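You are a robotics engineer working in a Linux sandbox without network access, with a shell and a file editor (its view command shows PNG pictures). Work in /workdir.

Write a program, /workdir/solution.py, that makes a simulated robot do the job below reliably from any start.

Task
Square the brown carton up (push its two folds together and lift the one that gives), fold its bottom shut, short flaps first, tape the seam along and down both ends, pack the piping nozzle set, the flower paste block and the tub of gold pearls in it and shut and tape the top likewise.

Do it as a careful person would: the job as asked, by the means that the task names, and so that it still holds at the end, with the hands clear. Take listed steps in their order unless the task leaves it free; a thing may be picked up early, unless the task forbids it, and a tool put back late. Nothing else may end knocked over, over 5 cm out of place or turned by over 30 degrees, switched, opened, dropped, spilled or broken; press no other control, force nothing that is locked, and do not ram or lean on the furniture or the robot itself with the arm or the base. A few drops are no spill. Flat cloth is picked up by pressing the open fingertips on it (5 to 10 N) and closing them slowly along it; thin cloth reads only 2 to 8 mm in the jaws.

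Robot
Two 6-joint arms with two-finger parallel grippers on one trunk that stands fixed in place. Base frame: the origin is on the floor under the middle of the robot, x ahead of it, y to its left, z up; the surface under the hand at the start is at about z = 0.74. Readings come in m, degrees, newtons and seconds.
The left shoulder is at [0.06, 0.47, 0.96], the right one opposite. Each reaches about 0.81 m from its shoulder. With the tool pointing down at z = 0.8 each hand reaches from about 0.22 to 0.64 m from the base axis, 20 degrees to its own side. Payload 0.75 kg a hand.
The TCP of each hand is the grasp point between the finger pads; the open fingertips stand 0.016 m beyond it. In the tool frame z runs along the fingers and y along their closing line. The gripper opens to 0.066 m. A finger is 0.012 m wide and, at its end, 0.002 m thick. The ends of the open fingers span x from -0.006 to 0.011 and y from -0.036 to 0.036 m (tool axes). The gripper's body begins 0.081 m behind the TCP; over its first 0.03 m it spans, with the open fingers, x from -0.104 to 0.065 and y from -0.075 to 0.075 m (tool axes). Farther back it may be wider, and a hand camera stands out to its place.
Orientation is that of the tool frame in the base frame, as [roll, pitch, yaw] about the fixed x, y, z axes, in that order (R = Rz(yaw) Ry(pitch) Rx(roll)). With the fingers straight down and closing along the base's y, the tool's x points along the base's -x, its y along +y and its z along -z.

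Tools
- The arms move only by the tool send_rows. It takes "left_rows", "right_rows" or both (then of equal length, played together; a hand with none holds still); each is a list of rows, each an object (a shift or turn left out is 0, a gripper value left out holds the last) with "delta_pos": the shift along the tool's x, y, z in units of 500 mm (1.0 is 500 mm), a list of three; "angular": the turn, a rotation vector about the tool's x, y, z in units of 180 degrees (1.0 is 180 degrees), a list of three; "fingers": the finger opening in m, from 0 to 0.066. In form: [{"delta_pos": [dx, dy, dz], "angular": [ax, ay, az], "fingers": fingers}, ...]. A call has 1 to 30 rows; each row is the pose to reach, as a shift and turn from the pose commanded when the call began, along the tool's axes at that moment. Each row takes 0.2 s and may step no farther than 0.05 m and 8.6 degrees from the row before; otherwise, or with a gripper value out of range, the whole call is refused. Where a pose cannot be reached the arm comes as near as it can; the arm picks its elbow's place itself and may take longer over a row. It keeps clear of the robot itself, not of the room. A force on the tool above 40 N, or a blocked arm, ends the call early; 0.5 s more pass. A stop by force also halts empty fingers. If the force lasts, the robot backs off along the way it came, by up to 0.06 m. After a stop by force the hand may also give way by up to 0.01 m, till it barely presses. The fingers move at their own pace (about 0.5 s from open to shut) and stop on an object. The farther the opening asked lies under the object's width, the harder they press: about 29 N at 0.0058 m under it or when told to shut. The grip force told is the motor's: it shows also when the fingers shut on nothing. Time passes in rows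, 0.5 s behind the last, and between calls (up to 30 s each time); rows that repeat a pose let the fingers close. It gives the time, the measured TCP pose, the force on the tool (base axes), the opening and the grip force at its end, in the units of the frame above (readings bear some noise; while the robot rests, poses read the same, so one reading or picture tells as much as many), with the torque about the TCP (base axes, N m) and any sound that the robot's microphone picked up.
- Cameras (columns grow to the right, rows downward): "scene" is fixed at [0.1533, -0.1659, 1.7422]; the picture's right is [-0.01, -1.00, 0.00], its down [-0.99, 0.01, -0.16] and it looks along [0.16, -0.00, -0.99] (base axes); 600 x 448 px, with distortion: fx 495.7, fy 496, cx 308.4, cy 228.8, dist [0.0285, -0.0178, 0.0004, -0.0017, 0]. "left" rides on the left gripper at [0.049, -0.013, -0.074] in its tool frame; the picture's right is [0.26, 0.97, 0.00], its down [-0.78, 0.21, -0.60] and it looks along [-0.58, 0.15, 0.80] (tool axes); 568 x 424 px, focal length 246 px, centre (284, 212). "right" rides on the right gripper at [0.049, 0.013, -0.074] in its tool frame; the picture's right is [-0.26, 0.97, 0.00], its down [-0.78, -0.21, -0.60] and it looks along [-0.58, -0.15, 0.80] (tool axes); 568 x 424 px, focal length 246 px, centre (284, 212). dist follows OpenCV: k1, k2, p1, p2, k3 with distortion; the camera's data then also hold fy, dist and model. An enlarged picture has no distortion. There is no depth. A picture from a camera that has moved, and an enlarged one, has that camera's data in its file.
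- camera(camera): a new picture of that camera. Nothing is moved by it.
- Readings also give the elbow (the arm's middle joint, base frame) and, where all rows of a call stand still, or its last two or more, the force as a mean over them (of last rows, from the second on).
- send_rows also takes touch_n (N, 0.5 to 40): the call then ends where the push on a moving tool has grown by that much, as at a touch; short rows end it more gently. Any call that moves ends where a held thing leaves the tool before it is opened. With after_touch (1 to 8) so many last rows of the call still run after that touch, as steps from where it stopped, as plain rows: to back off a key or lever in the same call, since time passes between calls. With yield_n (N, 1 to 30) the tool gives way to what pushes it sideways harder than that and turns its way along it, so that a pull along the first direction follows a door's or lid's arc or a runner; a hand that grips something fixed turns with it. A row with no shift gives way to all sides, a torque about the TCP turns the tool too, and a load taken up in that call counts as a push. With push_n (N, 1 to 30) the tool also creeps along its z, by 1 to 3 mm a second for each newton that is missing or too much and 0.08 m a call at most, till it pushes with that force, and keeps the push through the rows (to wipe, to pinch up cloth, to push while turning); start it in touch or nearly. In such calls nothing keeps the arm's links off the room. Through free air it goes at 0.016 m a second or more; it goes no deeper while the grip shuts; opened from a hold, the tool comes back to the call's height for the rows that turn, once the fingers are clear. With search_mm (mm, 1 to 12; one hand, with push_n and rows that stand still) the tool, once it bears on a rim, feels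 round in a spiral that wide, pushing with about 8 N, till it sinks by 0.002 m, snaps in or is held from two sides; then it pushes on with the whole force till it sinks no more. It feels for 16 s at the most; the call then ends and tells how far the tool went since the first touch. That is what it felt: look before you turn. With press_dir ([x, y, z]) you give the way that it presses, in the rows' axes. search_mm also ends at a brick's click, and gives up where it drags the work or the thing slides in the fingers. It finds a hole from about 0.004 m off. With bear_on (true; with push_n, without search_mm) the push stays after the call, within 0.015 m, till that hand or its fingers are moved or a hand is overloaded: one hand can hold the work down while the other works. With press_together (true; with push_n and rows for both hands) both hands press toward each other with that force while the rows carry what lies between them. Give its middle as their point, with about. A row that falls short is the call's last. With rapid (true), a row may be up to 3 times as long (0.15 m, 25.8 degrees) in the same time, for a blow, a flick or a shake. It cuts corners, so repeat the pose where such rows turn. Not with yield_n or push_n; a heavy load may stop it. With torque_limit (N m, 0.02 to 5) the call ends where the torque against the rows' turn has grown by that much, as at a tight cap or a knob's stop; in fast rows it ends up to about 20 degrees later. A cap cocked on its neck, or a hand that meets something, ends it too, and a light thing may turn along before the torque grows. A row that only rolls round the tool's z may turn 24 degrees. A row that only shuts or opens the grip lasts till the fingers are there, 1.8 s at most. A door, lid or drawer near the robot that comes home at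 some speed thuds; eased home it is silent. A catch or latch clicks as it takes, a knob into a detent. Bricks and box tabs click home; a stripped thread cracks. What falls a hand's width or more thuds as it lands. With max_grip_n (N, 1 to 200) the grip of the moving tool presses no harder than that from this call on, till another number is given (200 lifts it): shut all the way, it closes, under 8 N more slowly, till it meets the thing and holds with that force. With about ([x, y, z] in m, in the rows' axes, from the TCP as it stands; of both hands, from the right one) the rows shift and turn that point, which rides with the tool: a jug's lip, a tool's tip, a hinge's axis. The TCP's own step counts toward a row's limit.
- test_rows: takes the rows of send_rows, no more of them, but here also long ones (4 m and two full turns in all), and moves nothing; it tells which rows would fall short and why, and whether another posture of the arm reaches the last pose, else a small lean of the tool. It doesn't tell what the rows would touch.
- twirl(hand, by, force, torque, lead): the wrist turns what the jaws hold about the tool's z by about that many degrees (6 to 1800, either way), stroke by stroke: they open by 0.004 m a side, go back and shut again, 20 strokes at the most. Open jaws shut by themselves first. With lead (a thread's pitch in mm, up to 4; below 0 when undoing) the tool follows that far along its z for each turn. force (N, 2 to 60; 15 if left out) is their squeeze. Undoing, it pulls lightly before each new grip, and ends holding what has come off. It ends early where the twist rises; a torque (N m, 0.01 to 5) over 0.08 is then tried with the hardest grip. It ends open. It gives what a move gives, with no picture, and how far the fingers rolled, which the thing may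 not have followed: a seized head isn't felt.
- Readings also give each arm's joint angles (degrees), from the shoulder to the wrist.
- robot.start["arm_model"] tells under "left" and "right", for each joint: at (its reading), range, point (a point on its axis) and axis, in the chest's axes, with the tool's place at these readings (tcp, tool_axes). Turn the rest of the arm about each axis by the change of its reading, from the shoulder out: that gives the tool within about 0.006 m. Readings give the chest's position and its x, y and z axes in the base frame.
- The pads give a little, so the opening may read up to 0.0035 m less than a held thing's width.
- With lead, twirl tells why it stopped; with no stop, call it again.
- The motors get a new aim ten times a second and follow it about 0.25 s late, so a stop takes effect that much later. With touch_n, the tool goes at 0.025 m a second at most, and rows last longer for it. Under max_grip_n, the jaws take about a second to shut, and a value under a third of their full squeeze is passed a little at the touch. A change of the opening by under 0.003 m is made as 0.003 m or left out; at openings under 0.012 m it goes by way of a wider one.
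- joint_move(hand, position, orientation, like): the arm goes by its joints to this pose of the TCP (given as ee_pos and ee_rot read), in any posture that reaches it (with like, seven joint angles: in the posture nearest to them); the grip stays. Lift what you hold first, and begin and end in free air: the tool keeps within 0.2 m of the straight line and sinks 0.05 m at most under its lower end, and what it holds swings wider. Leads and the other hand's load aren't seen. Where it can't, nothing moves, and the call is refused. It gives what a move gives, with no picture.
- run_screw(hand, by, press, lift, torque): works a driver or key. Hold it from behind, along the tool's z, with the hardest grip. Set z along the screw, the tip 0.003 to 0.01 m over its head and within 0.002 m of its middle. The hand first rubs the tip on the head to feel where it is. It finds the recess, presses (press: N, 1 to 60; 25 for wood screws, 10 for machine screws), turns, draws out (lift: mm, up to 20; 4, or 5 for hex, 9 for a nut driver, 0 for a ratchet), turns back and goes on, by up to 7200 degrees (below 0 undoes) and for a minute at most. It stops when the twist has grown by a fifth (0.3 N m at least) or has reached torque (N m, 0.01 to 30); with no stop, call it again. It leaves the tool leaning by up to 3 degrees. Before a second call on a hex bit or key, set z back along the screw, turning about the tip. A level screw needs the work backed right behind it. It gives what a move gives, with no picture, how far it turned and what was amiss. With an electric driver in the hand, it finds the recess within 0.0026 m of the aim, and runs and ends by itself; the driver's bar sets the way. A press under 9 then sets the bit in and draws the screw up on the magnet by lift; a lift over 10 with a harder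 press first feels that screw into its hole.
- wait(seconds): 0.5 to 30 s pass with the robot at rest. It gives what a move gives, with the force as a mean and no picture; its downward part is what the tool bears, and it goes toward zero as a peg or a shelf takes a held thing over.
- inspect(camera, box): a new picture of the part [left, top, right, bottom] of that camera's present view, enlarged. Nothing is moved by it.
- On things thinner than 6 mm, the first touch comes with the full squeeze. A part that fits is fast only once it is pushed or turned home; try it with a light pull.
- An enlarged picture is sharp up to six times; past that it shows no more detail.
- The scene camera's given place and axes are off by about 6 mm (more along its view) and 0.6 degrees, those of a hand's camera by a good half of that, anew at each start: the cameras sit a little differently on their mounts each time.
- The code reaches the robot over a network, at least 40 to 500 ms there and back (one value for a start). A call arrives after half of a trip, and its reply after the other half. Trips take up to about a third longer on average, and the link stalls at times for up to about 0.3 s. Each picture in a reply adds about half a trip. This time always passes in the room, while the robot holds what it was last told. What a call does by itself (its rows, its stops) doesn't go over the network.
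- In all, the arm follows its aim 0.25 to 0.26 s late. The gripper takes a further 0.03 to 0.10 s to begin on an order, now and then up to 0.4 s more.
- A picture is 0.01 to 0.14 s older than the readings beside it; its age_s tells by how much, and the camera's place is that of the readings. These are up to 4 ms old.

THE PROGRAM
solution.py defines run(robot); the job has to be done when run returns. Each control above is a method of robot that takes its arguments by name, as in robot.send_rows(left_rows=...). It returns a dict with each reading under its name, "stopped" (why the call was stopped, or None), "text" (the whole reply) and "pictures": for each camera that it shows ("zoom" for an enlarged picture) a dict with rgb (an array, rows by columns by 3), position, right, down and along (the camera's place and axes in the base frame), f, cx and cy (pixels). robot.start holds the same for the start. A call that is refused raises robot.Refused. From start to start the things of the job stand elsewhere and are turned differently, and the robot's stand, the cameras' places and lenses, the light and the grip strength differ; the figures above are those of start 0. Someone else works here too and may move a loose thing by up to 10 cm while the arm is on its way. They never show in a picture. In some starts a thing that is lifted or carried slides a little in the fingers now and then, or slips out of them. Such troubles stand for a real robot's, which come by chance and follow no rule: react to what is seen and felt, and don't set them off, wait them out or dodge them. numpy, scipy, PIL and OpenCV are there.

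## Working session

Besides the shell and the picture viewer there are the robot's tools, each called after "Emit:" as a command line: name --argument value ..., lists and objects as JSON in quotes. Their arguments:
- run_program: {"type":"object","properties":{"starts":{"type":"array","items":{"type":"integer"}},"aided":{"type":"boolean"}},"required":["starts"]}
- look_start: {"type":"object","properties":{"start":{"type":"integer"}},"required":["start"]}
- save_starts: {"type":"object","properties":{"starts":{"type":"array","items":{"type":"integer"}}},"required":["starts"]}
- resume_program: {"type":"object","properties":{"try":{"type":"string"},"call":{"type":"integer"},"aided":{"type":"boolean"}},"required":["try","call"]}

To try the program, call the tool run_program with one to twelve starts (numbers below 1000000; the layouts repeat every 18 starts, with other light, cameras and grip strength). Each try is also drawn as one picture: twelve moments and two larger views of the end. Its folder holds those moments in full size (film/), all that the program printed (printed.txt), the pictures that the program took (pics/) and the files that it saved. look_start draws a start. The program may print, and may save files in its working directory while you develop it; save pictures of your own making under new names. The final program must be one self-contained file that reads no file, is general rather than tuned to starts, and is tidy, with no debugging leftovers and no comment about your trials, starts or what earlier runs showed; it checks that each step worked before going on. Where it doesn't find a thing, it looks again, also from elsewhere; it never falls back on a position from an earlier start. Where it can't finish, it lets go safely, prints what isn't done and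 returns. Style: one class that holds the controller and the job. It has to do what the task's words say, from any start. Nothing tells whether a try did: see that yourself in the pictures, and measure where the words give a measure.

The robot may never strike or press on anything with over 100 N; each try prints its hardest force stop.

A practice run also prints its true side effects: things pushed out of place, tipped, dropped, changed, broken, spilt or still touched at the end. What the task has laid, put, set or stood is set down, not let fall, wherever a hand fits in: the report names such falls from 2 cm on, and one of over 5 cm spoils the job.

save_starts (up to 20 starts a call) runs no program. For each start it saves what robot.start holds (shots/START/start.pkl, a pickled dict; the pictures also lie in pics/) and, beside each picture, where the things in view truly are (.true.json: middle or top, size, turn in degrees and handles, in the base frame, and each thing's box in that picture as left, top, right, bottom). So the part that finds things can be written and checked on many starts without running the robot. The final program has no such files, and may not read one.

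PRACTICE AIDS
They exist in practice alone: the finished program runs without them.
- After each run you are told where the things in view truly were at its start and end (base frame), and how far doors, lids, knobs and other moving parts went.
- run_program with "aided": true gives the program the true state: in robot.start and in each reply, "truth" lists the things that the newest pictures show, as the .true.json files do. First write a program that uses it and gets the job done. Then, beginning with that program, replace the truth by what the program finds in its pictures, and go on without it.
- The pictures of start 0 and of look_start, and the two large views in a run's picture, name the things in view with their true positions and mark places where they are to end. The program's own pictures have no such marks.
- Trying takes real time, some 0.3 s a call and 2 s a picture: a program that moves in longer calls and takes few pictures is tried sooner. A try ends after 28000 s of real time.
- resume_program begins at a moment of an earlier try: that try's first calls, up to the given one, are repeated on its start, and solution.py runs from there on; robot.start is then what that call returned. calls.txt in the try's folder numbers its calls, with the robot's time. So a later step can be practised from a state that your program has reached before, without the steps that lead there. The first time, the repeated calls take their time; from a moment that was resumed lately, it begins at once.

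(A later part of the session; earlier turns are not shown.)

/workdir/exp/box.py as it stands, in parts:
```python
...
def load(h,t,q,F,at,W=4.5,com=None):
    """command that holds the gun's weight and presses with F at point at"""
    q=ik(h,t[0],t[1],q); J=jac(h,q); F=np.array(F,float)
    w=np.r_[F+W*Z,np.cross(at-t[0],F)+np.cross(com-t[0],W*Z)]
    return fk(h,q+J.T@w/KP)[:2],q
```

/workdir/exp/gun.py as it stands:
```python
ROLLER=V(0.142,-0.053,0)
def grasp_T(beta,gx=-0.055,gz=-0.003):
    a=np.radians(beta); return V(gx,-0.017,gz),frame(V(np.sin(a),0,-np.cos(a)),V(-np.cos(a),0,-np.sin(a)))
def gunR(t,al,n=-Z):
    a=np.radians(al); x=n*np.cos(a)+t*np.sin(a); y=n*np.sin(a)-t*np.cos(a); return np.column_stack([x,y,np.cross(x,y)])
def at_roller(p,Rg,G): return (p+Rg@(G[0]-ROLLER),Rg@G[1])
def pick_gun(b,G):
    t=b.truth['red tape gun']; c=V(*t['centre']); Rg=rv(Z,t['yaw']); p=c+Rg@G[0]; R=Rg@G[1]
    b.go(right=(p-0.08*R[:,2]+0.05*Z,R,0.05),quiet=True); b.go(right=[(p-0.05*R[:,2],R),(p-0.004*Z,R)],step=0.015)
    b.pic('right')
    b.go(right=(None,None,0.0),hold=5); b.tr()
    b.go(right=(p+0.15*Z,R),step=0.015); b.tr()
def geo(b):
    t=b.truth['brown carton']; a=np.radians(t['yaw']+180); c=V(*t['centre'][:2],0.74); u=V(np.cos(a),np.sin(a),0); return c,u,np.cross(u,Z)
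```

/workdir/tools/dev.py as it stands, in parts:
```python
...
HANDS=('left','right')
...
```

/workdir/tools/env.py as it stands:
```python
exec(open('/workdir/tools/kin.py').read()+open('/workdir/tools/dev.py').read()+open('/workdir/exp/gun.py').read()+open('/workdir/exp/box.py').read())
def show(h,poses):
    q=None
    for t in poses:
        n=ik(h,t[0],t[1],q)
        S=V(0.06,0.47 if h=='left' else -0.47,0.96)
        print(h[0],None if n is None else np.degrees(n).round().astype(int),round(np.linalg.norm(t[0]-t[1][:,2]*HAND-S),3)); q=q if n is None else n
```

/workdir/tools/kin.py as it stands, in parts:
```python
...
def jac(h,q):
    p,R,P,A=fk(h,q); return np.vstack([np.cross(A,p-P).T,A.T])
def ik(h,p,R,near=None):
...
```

Emit:
resume_program --try "030_start15" --call 148 --aided true

```text
start 15: the program ran to its end; ended at 303 s after 19 calls; force stops 0; side effects: kit carton back bottom is still touched; kit carton front bottom is still touched; kit gun is still touched; picture: runs/033_start15/film.png
truly, at the start (base frame, m): brown carton middle [0.429, 0.009, 0.742], turned -82.0 degrees; piping nozzle set middle [0.338, 0.259, 0.76], turned -52.0 degrees; brown carton inside top [0.385, 0.002, 0.818], turned -82.0 degrees; flower paste block middle [0.457, 0.253, 0.757], turned 19.0 degrees; tub of gold pearls middle [0.557, 0.218, 0.772], turned -65.0 degrees; brown carton back bottom flap middle [0.363, -0.153, 0.751], turned to 0.0 degrees (shut 90.0, open 0.0); brown carton back wall middle [0.451, -0.14, 0.751], turned to 178.0 degrees (shut 90.0, open 0.0); brown carton front bottom flap middle [0.341, -0.004, 0.742], turned to 0.0 degrees (shut 90.0, open 0.0); brown carton left bottom flap middle [0.34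, 0.026, 0.748], turned to 0.0 degrees (shut 90.0, open 0.0); brown carton left wall middle [0.424, 0.038, 0.748], turned to 2.0 degrees (shut 90.0, open 0.0); brown carton back top flap middle [0.539, -0.127, 0.751], turned to 0.0 degrees (shut 90.0, open 0.0); brown carton front top flap middle [0.517, 0.022, 0.742], turned to 0.0 degrees (shut 90.0, open 0.0); brown carton left top flap middle [0.508, 0.051, 0.748], turned to 0.0 degrees (shut 90.0, open 0.0); red tape gun middle [0.421, -0.368, 0.769], turned 25.0 degrees; carton leaflet middle [0.738, -0.047, 0.873], turned -94.0 degrees
truly, at the end (base frame, m): brown carton middle [0.314, -0.097, 0.866], turned -32.0 degrees; piping nozzle set middle [0.338, 0.259, 0.76], turned -52.0 degrees; brown carton inside top [0.355, -0.032, 0.911], turned -32.0 degrees; flower paste block middle [0.458, 0.254, 0.757], turned 19.0 degrees; tub of gold pearls middle [0.557, 0.218, 0.772], turned -65.0 degrees; brown carton left bottom flap middle [0.298, 0.002, 0.913], turned to 89.7 degrees (shut 90.0, open 0.0); brown carton front bottom flap middle [0.334, -0.065, 0.917], turned to 90.0 degrees (shut 90.0, open 0.0); red tape gun middle [0.498, -0.105, 1.033], turned 44.0 degrees; brown carton back bottom flap middle [0.379, -0.002, 0.917], turned to 89.6 degrees (shut 90.0, open 0.0); brown carton left wall middle [0.266, 0.023, 0.866], turned to 87.9 degrees (shut 90.0, open 0.0); brown carton right bottom flap middle [0.416, -0.068, 0.913], turned to 89.7 degrees (shut 90.0, open 0.0); brown carton back wall middle [0.399, 0.031, 0.866], turned to 92.1 degrees (shut 90.0, open 0.0); brown carton left top flap middle [0.266, 0.023, 0.781], turned to 0.0 degrees (shut 90.0, open 0.0); brown carton right wall middle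 [0.448, -0.089, 0.866], turned to 87.9 degrees (shut 90.0, open 0.0); carton leaflet middle [0.742, -0.034, 0.873], turned -93.0 degrees
truly, parts that move: brown carton back bottom flap turns from 90 (shut) to 0 (open) degrees: 0 at the start, 0 to 89.6 on the way, 89.6 at the end; brown carton back wall turns from 90 (shut) to 0 (open) degrees: 178 at the start, 92.1 to 178 on the way, 92.1 at the end; brown carton front bottom flap turns from 90 (shut) to 0 (open) degrees: 0 at the start, 0 to 90.3 on the way, 90 at the end; brown carton left bottom flap turns from 90 (shut) to 0 (open) degrees: 0 at the start, 0 to 90 on the way, 89.7 at the end; brown carton left wall turns from 90 (shut) to 0 (open) degrees: 2 at the start, 2 to 87.9 on the way, 87.9 at the end; brown carton back top flap turns from 90 (shut) to 0 (open) degrees: 0 at the start, 0 to 0 on the way, 0 at the end; brown carton front top flap turns from 90 (shut) to 0 (open) degrees: 0 at the start, 0 to 2.1 on the way, 0.9 at the end; brown carton left top flap turns from 90 (shut) to 0 (open) degrees: 0 at the start, 0 to 0 on the way, 0 at the end
44 -529  769]y38t0
151 R p[ 419 -567  761] e[ 0  3 -2] a[ 0.9  0.  -0.5] F[0 0 3] o49.8 q[-16  27 115   1  38 126]
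153 R p[ 418 -569 1027] e[ -1   1 -19] a[ 1.2  2.3 -0. ] F[ 2  0 -8] o21.8 q[-16   4  91   1  87 126]
   T BBF=89.6 FBF=90.1 FTF=1.4 LBF=89.8 LW=87.5 RBF=89.8 carton[314 -98 866]y-32t90 pe gun[ 444 -523 1014]y42t33
155 R p[ 602 -182 1076] e[  0   0 -13] a[-0.4  1.6 -0.2] F[-7  0 -3] o21.8 q[ 15  25  90 -67 -48  78]
   gun c [-307.   16.  160.] h [-317.  -31.  242.] th 17 roller [-215.   16.   40.] seen
MARK a 156
157 R p[ 550 -147 1011] e[  2   1 -26] a[-1.2  2.6  0.1] F[ 9  3 -8] o21.8 q[ 22  26 104 -50 -52  58]
   gun c [-242.   20.   91.] h [-253.  -28.  173.] th 17 roller [-149.   20.  -29.] seen
158 R p[ 536 -131 1012] e[  5  -1 -25] a[-1.5  2.  -0.4] F[ 8  4 -9] o21.8 q[ 24  26 105 -50 -52  62]
   gun c [-218.   27.   93.] h [-236.  -22.  173.] th 23 roller [-114.   27.  -17.] seen
159 R p[ 535 -132 1024] e[  4  -2 -29] a[-1.9  1.6 -0.5] F[  3   1 -10] o21.8 q[ 24  24 105 -51 -51  63]
   gun c [-218.   25.  105.] h [-236.  -23.  185.] th 23 roller [-115.   25.   -6.] seen
160 R p[ 534 -132 1025] e[ 10  -9 -28] a[-2.5  0.7 -1.6] F[ 5  1 -9] o21.8 q[ 24  24 105 -51 -51  64]
   gun c [-216.   26.  106.] h [-236.  -23.  185.] th 24 roller [-110.   26.   -2.] seen
161 R p[ 534 -132 1037] e[  9  -9 -31] a[-2.7  0.8 -1.5] F[ 4  0 -9] o21.8 q[ 24  22 104 -52 -50  66]
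   gun c [-216.   26.  119.] h [-235.  -24.  198.] th 24 roller [-111.   26.   10.] seen
162 R p[ 534 -131 1039] e[ 16 -16 -29] a[-3.5 -0.6 -2.4] F[ 6 -1 -9] o21.8 q[ 24  22 104 -52 -50  68]
   gun c [-216.   26.  121.] h [-234.  -23.  200.] th 23 roller [-112.   26.   11.] seen
163 R p[ 521 -114 1063] e[  4   1 -30] a[-1.8  2.4 -0.2] F[ 1  2 -9] o21.8 q[ 26  20 102 -55 -48  76]
   gun c [-193.   34.  146.] h [-217.  -14.  224.] th 28 roller [-79.  34.  45.] seen
   T BBF=89.6 FBF=90.0 FTF=1.0 LBF=89.7 LW=87.9 RBF=89.7 carton[314 -97 866]y-32t90 pe gun[ 538 -106 1012]y98t117
MARK b 163
164 R p[ 505 -116 1068] e[  6   0 -24] a[-1.1  2.3 -0.2] F[ 9  4 -6] o21.8 q[ 28  14 107 -54 -40  57]
   gun c [-196.   21.  149.] h [-194.  -23.  234.] th 9 roller [-123.   21.   16.] seen
165 R p[ 459  -93 1083] e[ 20 -14 -20] a[-3.1 -0.8 -2.5] F[10  2 -6] o22.7 q[ 36   8 113 -41 -33  36]
   gun c [-158.   14.  167.] h [-130.  -27.  249.] th -9 roller [-127.   14.   19.] seen
   T BBF=89.6 FBF=90.0 FTF=0.9 LBF=89.7 LW=87.9 RBF=89.7 carton[314 -97 866]y-32t90 pe gun[ 498 -105 1033]y45t117
MARK c 167
```

```bash
cd /workdir
cat > /tmp/fit.py <<'E'
import glob
exec(open('tools/env.py').read())
D=[]
for f in sorted(glob.glob('runs/0*/log.pkl')):
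    log=pickle.load(open(f,'rb'))
    for h in HANDS:
        pq=None
        for n,name,cmd,r in log:
            if name!='send_rows' or r['stopped']: pq=None; continue
            q=np.radians(np.delete(r[h+'_joint angles'],2)); qc=ik(h,*cmd[h],q)
            if qc is None or abs(q[4])<0.3: pq=None; continue
            tau=jac(h,q).T@np.r_[r[h+'_contact_force'],r[h+'_wrist_torque']]
            if pq is not None: D.append(np.r_[np.degrees(qc-pq),np.degrees(q-qc),tau,r[h+'_opening'],np.degrees(q)])
            pq=qc
D=np.array(D); print(len(D))
free=D[:,18]>0.04
for j in range(6):
    m=np.abs(D[:,6+j])<8; k=np.polyfit(np.radians(D[m,6+j]),D[m,12+j],1)
    a=free&(D[:,j]>1.5); c=free&(D[:,j]<-1.5)
    print(j,'KP',k.round(2),'fwd',np.percentile(D[a,6+j],[15,50,85]).round(2),'back',np.percentile(D[c,6+j],[15,50,85]).round(2),a.sum(),c.sum())
g=(D[:,18]>0.02)&(D[:,18]<0.025)
for j in range(6):
    a=g&(D[:,j]>1); c=g&(D[:,j]<-1); print(j,'gun fwd',np.median(D[a,6+j]).round(2),'back',np.median(D[c,6+j]).round(2))
E
python3 /tmp/fit.py; python3 -c "
import pickle
l=pickle.load(open('runs/033_start15/log.pkl','rb')); print(l[-1][3].keys())"; grep -n "" runs/033_start15/calls.txt | tail -3 | cut -c1-200
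```

```text
528
0 KP [58.78 -0.05] fwd [-1.36 -0.18  0.26] back [-0.29  0.15  1.63] 18 19
1 KP [85.61 -0.98] fwd [-1.09 -0.33  0.36] back [0.35 1.23 1.87] 33 21
2 KP [94.28 -0.25] fwd [-0.9  -0.36  0.01] back [0.21 0.55 0.82] 26 23
3 KP [15.08 -0.1 ] fwd [-0.85 -0.64  0.57] back [-0.9   0.02  0.38] 21 11
4 KP [42.49 -0.07] fwd [-0.54 -0.05  0.15] back [-0.09  0.26  0.76] 13 35
5 KP [ 4.07 -0.01] fwd [-0.53 -0.17  0.13] back [-0.3   0.19  0.6 ] 19 28
0 gun fwd -0.36 back -0.28
1 gun fwd 0.23 back 2.23
2 gun fwd -0.04 back 0.75
3 gun fwd 0.12 back 0.09
4 gun fwd -0.1 back 0.2
5 gun fwd -0.67 back 0.23
dict_keys(['stopped', 'clock', 'left_ee_pos', 'left_ee_rot', 'left_contact_force', 'left_wrist_torque', 'left_opening', 'left_finger_force', 'left_joint angles', 'left_elbow', 'right_ee_pos', 'right_ee_rot', 'right_contact_force', 'right_wrist_torque', 'right_opening', 'right_finger_force', 'right_joint angles', 'right_elbow', "right joints allow a turn about the tool's z of", 'chest position', 'chest axes', 'stops so far', 'truth'])
165:165 302.1 s send_rows
166:166 302.3 s camera
167:167 302.4 s camera
```

```bash
cd /workdir && ls
```

```text
exp
out
pics
runs
shots
solution.py
start0
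tools
```

```bash
cd /workdir && cat tools/dev.py && cat exp/gun.py && cat exp/box.py
```

```text
import numpy as np, pickle, time, json
from scipy.spatial.transform import Rotation as Rot
np.set_printoptions(precision=4,suppress=True,linewidth=200)
X,Y,Z=np.eye(3)
def V(*a): return np.array(a,float)
def unit(v): v=np.array(v,float); return v/np.linalg.norm(v)
def rpy(a): return Rot.from_euler('xyz',a,degrees=True).as_matrix()
def rv(axis,deg): return Rot.from_rotvec(np.radians(deg)*unit(axis)).as_matrix()
def frame(z,x):
    z=unit(z); x=unit(np.array(x,float)-z*np.dot(x,z)); return np.column_stack([x,np.cross(z,x),z])
DOWN=np.diag([-1.,1,-1])
TIP=V(0.0025,0,0.016)
HANDS=('left','right')
class B:
    def __init__(s,robot,state=None):
        s.r=robot; s.last=robot.start; s.n=0; s.log=[]
        s.cmd={h:s.pose(h) for h in HANDS}; s.truth={}; s.mem={}
        if state: s.cmd=state['cmd']; s.n=state['n']; s.truth=state['truth']; s.mem=state['mem']
        s.eat(robot.start)
    def eat(s,r):
        for t in r.get('truth',[]) or []: s.truth[t['name'].replace('brown carton ','')]=t
        s.seen=[t['name'].replace('brown carton ','') for t in r.get('truth',[]) or []]
    def call(s,name,**kw):
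        r=getattr(s.r,name)(**kw); s.n+=1; s.eat(r)
        if 'left_ee_pos' in r:
            s.last=r; s.log.append((s.n,name,{h:s.cmd[h] for h in HANDS},{k:v for k,v in r.items() if k not in('pictures','text')}))
        return r
    def mark(s,name):
        pickle.dump(dict(cmd=s.cmd,n=s.n,truth=s.truth,mem=s.mem),open(f'state_{name}.pkl','wb')); print('MARK',name,s.n)
        pickle.dump(s.log,open('log.pkl','wb'))
    def pose(s,h): return np.array(s.last[h+'_ee_pos']),rpy(s.last[h+'_ee_rot'])
    def rows(s,h,path):
        p0,R0=s.cmd[h]; out=[]
        for p,R,f in path:
            d={'delta_pos':(R0.T@(p-p0)/0.5).tolist(),'angular':(Rot.from_matrix(R0.T@R).as_rotvec()/np.pi).tolist()}
            if f is not None: d['fingers']=float(f)
            out.append(d)
        return out
    def go(s,left=None,right=None,step=0.03,astep=7,hold=0,quiet=False,**kw):
        W={h:(w if isinstance(w,list) else [w]) for h,w in(('left',left),('right',right)) if w is not None}
        m=max(len(w) for w in W.values()); P={h:[] for h in W}; cur=dict(s.cmd)
        for i in range(m):
            seg={}; n=1
            for h,w in W.items():
                t=tuple(w[min(i,len(w)-1)])+(None,None); p0,R0=cur[h]
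                p=p0 if t[0] is None else np.array(t[0],float); R=R0 if t[1] is None else t[1]
                d=Rot.from_matrix(R0.T@R).as_rotvec(); seg[h]=(p0,R0,p,d,t[2]); cur[h]=(p,R)
                n=int(max(n,np.ceil(np.linalg.norm(p-p0)/step-1e-6),np.ceil(np.degrees(np.linalg.norm(d))/astep-1e-6)))
            for h,(p0,R0,p,d,f) in seg.items():
                P[h]+=[(p0+(p-p0)*k/n,R0@Rot.from_rotvec(d*k/n).as_matrix(),f) for k in range(1,n+1)]
        for h in P: P[h]+=[P[h][-1]]*hold
        ok=True
        for i in range(0,len(next(iter(P.values()))),30):
            a={h+'_rows':s.rows(h,P[h][i:i+30]) for h in P}
            for h in P: s.cmd[h]=P[h][i:i+30][-1][:2]
            r=s.call('send_rows',**a,**kw)
            extra=[l for l in r['text'].split('\n') if not l.startswith(('stops so far','stopped','clock','left_','right_','chest','left joints allow','right joints allow'))]
            if extra: print('  !!',s.n,extra)
            if r['stopped']:
                print('  STOP',r['stopped']); ok=False
                for h in P: s.cmd[h]=s.pose(h)
                break
        if not quiet:
            for h in P: s.rep(h)
        return ok
    def jm(s,h,p,R,like=None):
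        kw={} if like is None else {'like':like}
        s.cmd[h]=(np.array(p,float),R)
        s.call('joint_move',hand=h,position=list(map(float,p)),orientation=Rot.from_matrix(R).as_euler('xyz',degrees=True).tolist(),**kw); s.rep(h)
    def jgo(s,left=None,right=None,**kw):
        W={h:w for h,w in(('left',left),('right',right)) if w is not None}; Q={}
        for h,w in W.items():
            q0=ik(h,*s.cmd[h],s.q(h)); q0=s.q(h) if q0 is None else q0
            Q[h]=(q0,ik(h,w[0],w[1]))
        n=int(max(np.abs(b-a).max() for a,b in Q.values())/0.1)+1
        return s.go(**{h:[fk(h,a+(b-a)*k/n)[:2]+tuple(W[h][2:]) for k in range(1,n+1)] for h,(a,b) in Q.items()},step=0.049,astep=8.5,**kw)
    def q(s,h): return np.radians(np.delete(s.last[h+'_joint angles'],2))
    def ff(s,h,t,F):
        q=ik(h,t[0],t[1],s.q(h)); q=q+jac(h,q)[:3].T@np.array(F,float)/KP
        return fk(h,q)[:2]+tuple(t[2:])
    def rep(s,h):
        p,R=s.pose(h); pc,Rc=s.cmd[h]
        print(f"{s.n} {h[0].upper()} p{np.round(p*1e3).astype(int)} e{np.round((p-pc)*1e3).astype(int)} a{np.round(np.degrees(Rot.from_matrix(R@Rc.T).as_rotvec()),1)} F{np.round(s.last[h+'_contact_force']).astype(int)} o{s.last[h+'_opening']*1e3:.1f} q{np.round(np.delete(s.last[h+'_joint angles'],2)).astype(int)}")
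    def pic(s,cam='scene',box=None):
        if box is None: return s.call('camera',camera=cam)['pictures'][cam]
        return s.call('inspect',camera=cam,box=[int(b) for b in box])['pictures']['zoom']
    def zoom(s,p,half=0.2):
        c=s.mem.setdefault('scene',None) or {k:v for k,v in (s.r.start.get('pictures',{}).get('scene') or s.pic()).items() if k!='rgb'}; s.mem['scene']=c
        d=np.array(p)-c['position']; z=d@c['along']; u=c['f']*(d@c['right'])/z+c['cx']; v=c['f']*(d@c['down'])/z+c['cy']; w=c['f']*half/z
        return s.pic('scene',[max(0,u-w*4/3),max(0,v-w),min(599,u+w*4/3),min(447,v+w)])
    def tr(s):
        o=[]
        for k in s.seen:
            t=s.truth[k]
            if 'now' in t and (abs(t['now'])<0.5 or k in('back wall','right wall') and 'left wall' in s.seen): continue
            if 'now' in t: o.append(''.join(w[0] for w in k.split()).upper().replace('F','f',0)+('' if 'flap' in k else '')+f"={t['now']:.1f}")
            elif k in('brown carton','red tape gun'): o.append(f"{k[-6:]}{np.round(np.array(t['centre'])*1e3).astype(int)}y{t['yaw']:.0f}t{t['tilt']:.0f}")
        print('   T',' '.join(sorted(o)))
def tip(p,R,f=None): return (np.array(p,float)-R@TIP,R,f)
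KP=V(70,265,227,40,37,8)
ROLLER=V(0.142,-0.053,0)
def grasp_T(beta,gx=-0.055,gz=-0.003):
    a=np.radians(beta); return V(gx,-0.017,gz),frame(V(np.sin(a),0,-np.cos(a)),V(-np.cos(a),0,-np.sin(a)))
def gunR(t,al,n=-Z):
    a=np.radians(al); x=n*np.cos(a)+t*np.sin(a); y=n*np.sin(a)-t*np.cos(a); return np.column_stack([x,y,np.cross(x,y)])
def at_roller(p,Rg,G): return (p+Rg@(G[0]-ROLLER),Rg@G[1])
def pick_gun(b,G):
    t=b.truth['red tape gun']; c=V(*t['centre']); Rg=rv(Z,t['yaw']); p=c+Rg@G[0]; R=Rg@G[1]
    b.go(right=(p-0.08*R[:,2]+0.05*Z,R,0.05),quiet=True); b.go(right=[(p-0.05*R[:,2],R),(p-0.004*Z,R)],step=0.015)
    b.pic('right')
    b.go(right=(None,None,0.0),hold=5); b.tr()
    b.go(right=(p+0.15*Z,R),step=0.015); b.tr()
def geo(b):
    t=b.truth['brown carton']; a=np.radians(t['yaw']+180); c=V(*t['centre'][:2],0.74); u=V(np.cos(a),np.sin(a),0); return c,u,np.cross(u,Z)
def boxf(b):
    """centre, u (left), a (bottom->top), w (front->back), shear"""
    T={k:b.truth[k] for k in b.seen}
    a=-unit(sum(V(*T[k]['axis']) for k in T if k.endswith('wall')))
    u=unit(sum(s*V(*T[k]['axis']) for k,s in(('front bottom flap',1),('back bottom flap',-1),('front top flap',-1),('back top flap',1)) if k in T))
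    u=unit(u-a*(u@a)); w=np.cross(a,u)
    th=T['left wall']['now'] if 'left wall' in T else T['right wall']['now'] if 'right wall' in T else 180-T['back wall']['now']
    t=np.radians(th); return V(*T['brown carton']['centre'])+0.00175*w+0.075*(-np.cos(t)*u+np.sin(t)*w),u,a,w,th
def flat(u): return unit(u*V(1,1,0))
def paddle(C,u,side,rho,gap,gam=45,f=0.066):
    v=np.cross(u,Z); d=-Z*np.cos(np.radians(rho))+v*np.sin(np.radians(rho)); g=np.radians(gam)
    R=frame(-side*u*np.cos(g)+d*np.sin(g),d); return tip(C+side*(0.1085+gap)*u,R,f)
def both(b,f,**kw):
    return b.go(left=f('left',1),right=f('right',-1),**kw)
def tumble(b,C,u,h0,h1,dest,F=9,r0=20):
    """C: contact centre now; turns near end up by 90 deg"""
    b.jgo(**{h:paddle(C+0.16*Z,u,s,0,0.08) for h,s in(('left',1),('right',-1))})
    both(b,lambda h,s:[paddle(C,u,s,r0,0.06),paddle(C,u,s,r0,0.03)],step=0.02,quiet=True)
    both(b,lambda h,s:b.ff(h,paddle(C,u,s,r0,0.0),-s*F*u),step=0.008); b.tr(); b.pic()
    def P(k):
        ang=90*k; hz=0.74+h0*np.cos(np.radians(ang))+h1*np.sin(np.radians(ang))
        p=C+(dest-C)*min(1,2*k); p[2]=hz+0.02
        return p,unit(u+(Y-u)*min(1,2*k)),r0-ang
    ks=np.linspace(0,1,10)
    both(b,lambda h,s:[b.ff(h,paddle(P(k)[0],P(k)[1],s,P(k)[2],0),-s*F*P(k)[1]) for k in ks[:5]],step=0.015,astep=4); b.tr(); b.pic()
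    both(b,lambda h,s:[b.ff(h,paddle(P(k)[0],P(k)[1],s,P(k)[2],0),-s*F*P(k)[1]) for k in ks[5:]],step=0.015,astep=4); b.tr()
    E=P(1)[0]-0.025*Z
    both(b,lambda h,s:b.ff(h,paddle(E,Y,s,r0-90,0),-s*F*Y),step=0.008); b.tr(); b.pic()
    both(b,lambda h,s:[paddle(E,Y,s,r0-90,0.03),paddle(E+0.05*Z,Y,s,-30,0.08)],step=0.015,quiet=True); b.pic(); b.tr()
def pinchR(u,rho,psi,sx):
    v=np.cross(u,Z); d=-Z*np.cos(np.radians(rho))+v*np.sin(np.radians(rho)); g=np.radians(psi)
    return frame(d*np.cos(g)+u*np.sin(g),sx*u)
def lean(d,t,cube=1):
    """tool leaning toward horizontal d by t deg; cube=1: camera side underneath/outward"""
    a=np.radians(t); return frame(-d*np.sin(a)-Z*np.cos(a),cube*d)
def onflap(H,n,ph,r,off=0.0055):
    a=np.radians(ph); return H+r*(-n*np.sin(a)+Z*np.cos(a))+off*(n*np.cos(a)+Z*np.sin(a))
def side(u,s,t,hv=-1):
    """tool leaning outward along s*u, rail along u, housing toward the robot"""
    a=np.radians(t); return frame(-s*u*np.sin(a)-Z*np.cos(a),-hv*np.cross(u,Z))
def U(g): a=np.radians(g); return V(-np.sin(a),np.cos(a),0)
def pinch_short(C,u,s,ph,r=0.058,psi=15,dv=0.015,f=None):
    v=np.cross(u,Z); a=np.radians(ph); e=-s*u*np.sin(a)+Z*np.cos(a); g=np.radians(psi)
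    return C+s*0.1068*u+0.047*Z+r*e+dv*v,frame(-e*np.cos(g)+v*np.sin(g),-v),f
def pinch_long(C,u,s,ph=0,du=0,r=0.055,psi=0,f=None,sx=-1):
    """s=+1 far (back) flap, -1 near flap"""
    v=np.cross(u,Z); a=np.radians(ph); e=-s*v*np.sin(a)+Z*np.cos(a); g=np.radians(psi)
    return C+s*0.0768*v+0.051*Z+r*e+du*u,frame(-e*np.cos(g)+u*np.sin(g),sx*u),f
def poke(C,u,s,ph,r=0.06,dv=0,out=30,fw=20,off=0.0055,up=0):
    v=np.cross(u,Z); R=frame(-Z-s*u*np.tan(np.radians(out))+v*np.tan(np.radians(fw)),-v)
    return tip(onflap(C+s*0.105*u+0.047*Z,s*u,ph,r,off)+up*Z+dv*v,R,0.0)
def poke_long(C,u,s,ph,r=0.06,du=0,out=30,sw=20,off=0.0055,up=0,f=0.0,x=None):
    v=np.cross(u,Z); R=frame(-Z-s*v*np.tan(np.radians(out))-u*np.tan(np.radians(sw)),u if x is None else x)
    return tip(onflap(C+s*0.075*v+0.051*Z,s*v,ph,r,off)+up*Z+du*u,R,f)
def straddle(C,u,du=0,up=0,sw=20,dv=0,f=0.066):
    v=np.cross(u,Z); return tip(C+(0.0545+up)*Z+du*u+dv*v,frame(-Z-u*np.tan(np.radians(sw)),u),f)
def pad(C,n,half,hz,ph,r=0.06,out=50,off=0.0055,up=0,f=0.066):
    a=np.radians(out); return tip(onflap(C+half*n+hz*Z,n,ph,r,off)+up*Z,frame(-n*np.sin(a)-Z*np.cos(a),n),f)
def DRY(b): return b.r.__class__.__name__=='F'
def look(b,C=None,u=None):
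    b.pic(); b.tr()
    if not DRY(b) or C is None: C,u=boxf(b)[:2]
    u=flat(u); return C,u,np.cross(u,Z)
def press(b,h,g,H,n,pose,r=0.06,end=92,dph=14,ph0=0,lead=0.045,verbose=True):
    """h pushes flap (hinge H, outward n) by feedback while g holds. pose(pt,ph)->(tcp,R,f) puts the pushing tip at pt"""
    g0=b.pose(g)[0] if g else None; ph=ph0
    for i in range(16):
        d=(b.pose(g)[0]-g0)*V(1,1,0) if g else 0*Z
        if i:
            pt=b.pose(h)[0]-pose(0*Z,ph)[0]-H-d; ph=np.degrees(np.arctan2(-pt@n,pt[2])+np.arcsin(0.004/np.hypot(pt@n,pt[2])))
            if verbose: print(f'  ph {ph:.0f} r {np.hypot(pt@n,pt[2])*1e3:.0f} d {d@n*1e3:.0f} e{np.round((b.cmd[h][0]-b.pose(h)[0])*1e3)}',end=''); b.tr()
            if ph>end-2: return True
        nx=min(ph+dph,end+3); t=pose(onflap(H+d,n,nx,r,0.004),nx)
        e=b.cmd[h][0]-b.pose(h)[0] if i else 0*Z; e=e*min(1,lead/(np.linalg.norm(e)+1e-9))
        k={h:(t[0]+e-0.5*d,)+t[1:]}
        if g: k[g]=(b.cmd[g][0]-0.5*d,None)
        if not b.go(step=0.01,quiet=True,**k): return False
    return False
def gunth(u,th):
    """th: lean of the gun from upright; <0 handle leans toward travel u"""
    return gunR(u,th)
def gunrep(b,C,u):
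    t=b.truth['red tape gun']; v=np.cross(u,Z); M=np.array([u,v,Z]); c=V(*t['centre']); h=V(*t['handles'][0])
    d=c-h; a=np.arctan2(d@u,-d[2])-np.arctan2(-0.017,0.094)*1; Rg=gunR(u,np.degrees(a)); r=c+Rg@ROLLER
    print('   gun c',np.round(M@(c-C)*1e3),'h',np.round(M@(h-C)*1e3),'th %.0f'%np.degrees(a),'roller',np.round(M@(r-C)*1e3),'seen' if 'red tape gun' in b.seen else 'OLD')
def GT(beta,gx=-0.045):
    p,R=grasp_T(beta,gx); return p,R@rv(Z,180)
def other(q):
    q=q+V(0,0,0,np.pi,-2*q[4],np.pi); q[[3,5]]=(q[[3,5]]+np.pi)%(2*np.pi)-np.pi; return q
def jq(b,h,Q,f=None,**kw):
    q=ik(h,*b.cmd[h],b.q(h)); L=[]
    for t in Q:
        n=int(np.abs(t-q).max()/0.1)+1; L+=[fk(h,q+(t-q)*k/n)[:2]+(f,) for k in range(1,n+1)]; q=t
    return b.go(**{h:L},step=0.049,astep=8.5,**kw)
def load(h,t,q,F,at,W=4.5,com=None):
    """command that holds the gun's weight and presses with F at point at"""
    q=ik(h,t[0],t[1],q); J=jac(h,q); F=np.array(F,float)
    w=np.r_[F+W*Z,np.cross(at-t[0],F)+np.cross(com-t[0],W*Z)]
    return fk(h,q+J.T@w/KP)[:2],q
```

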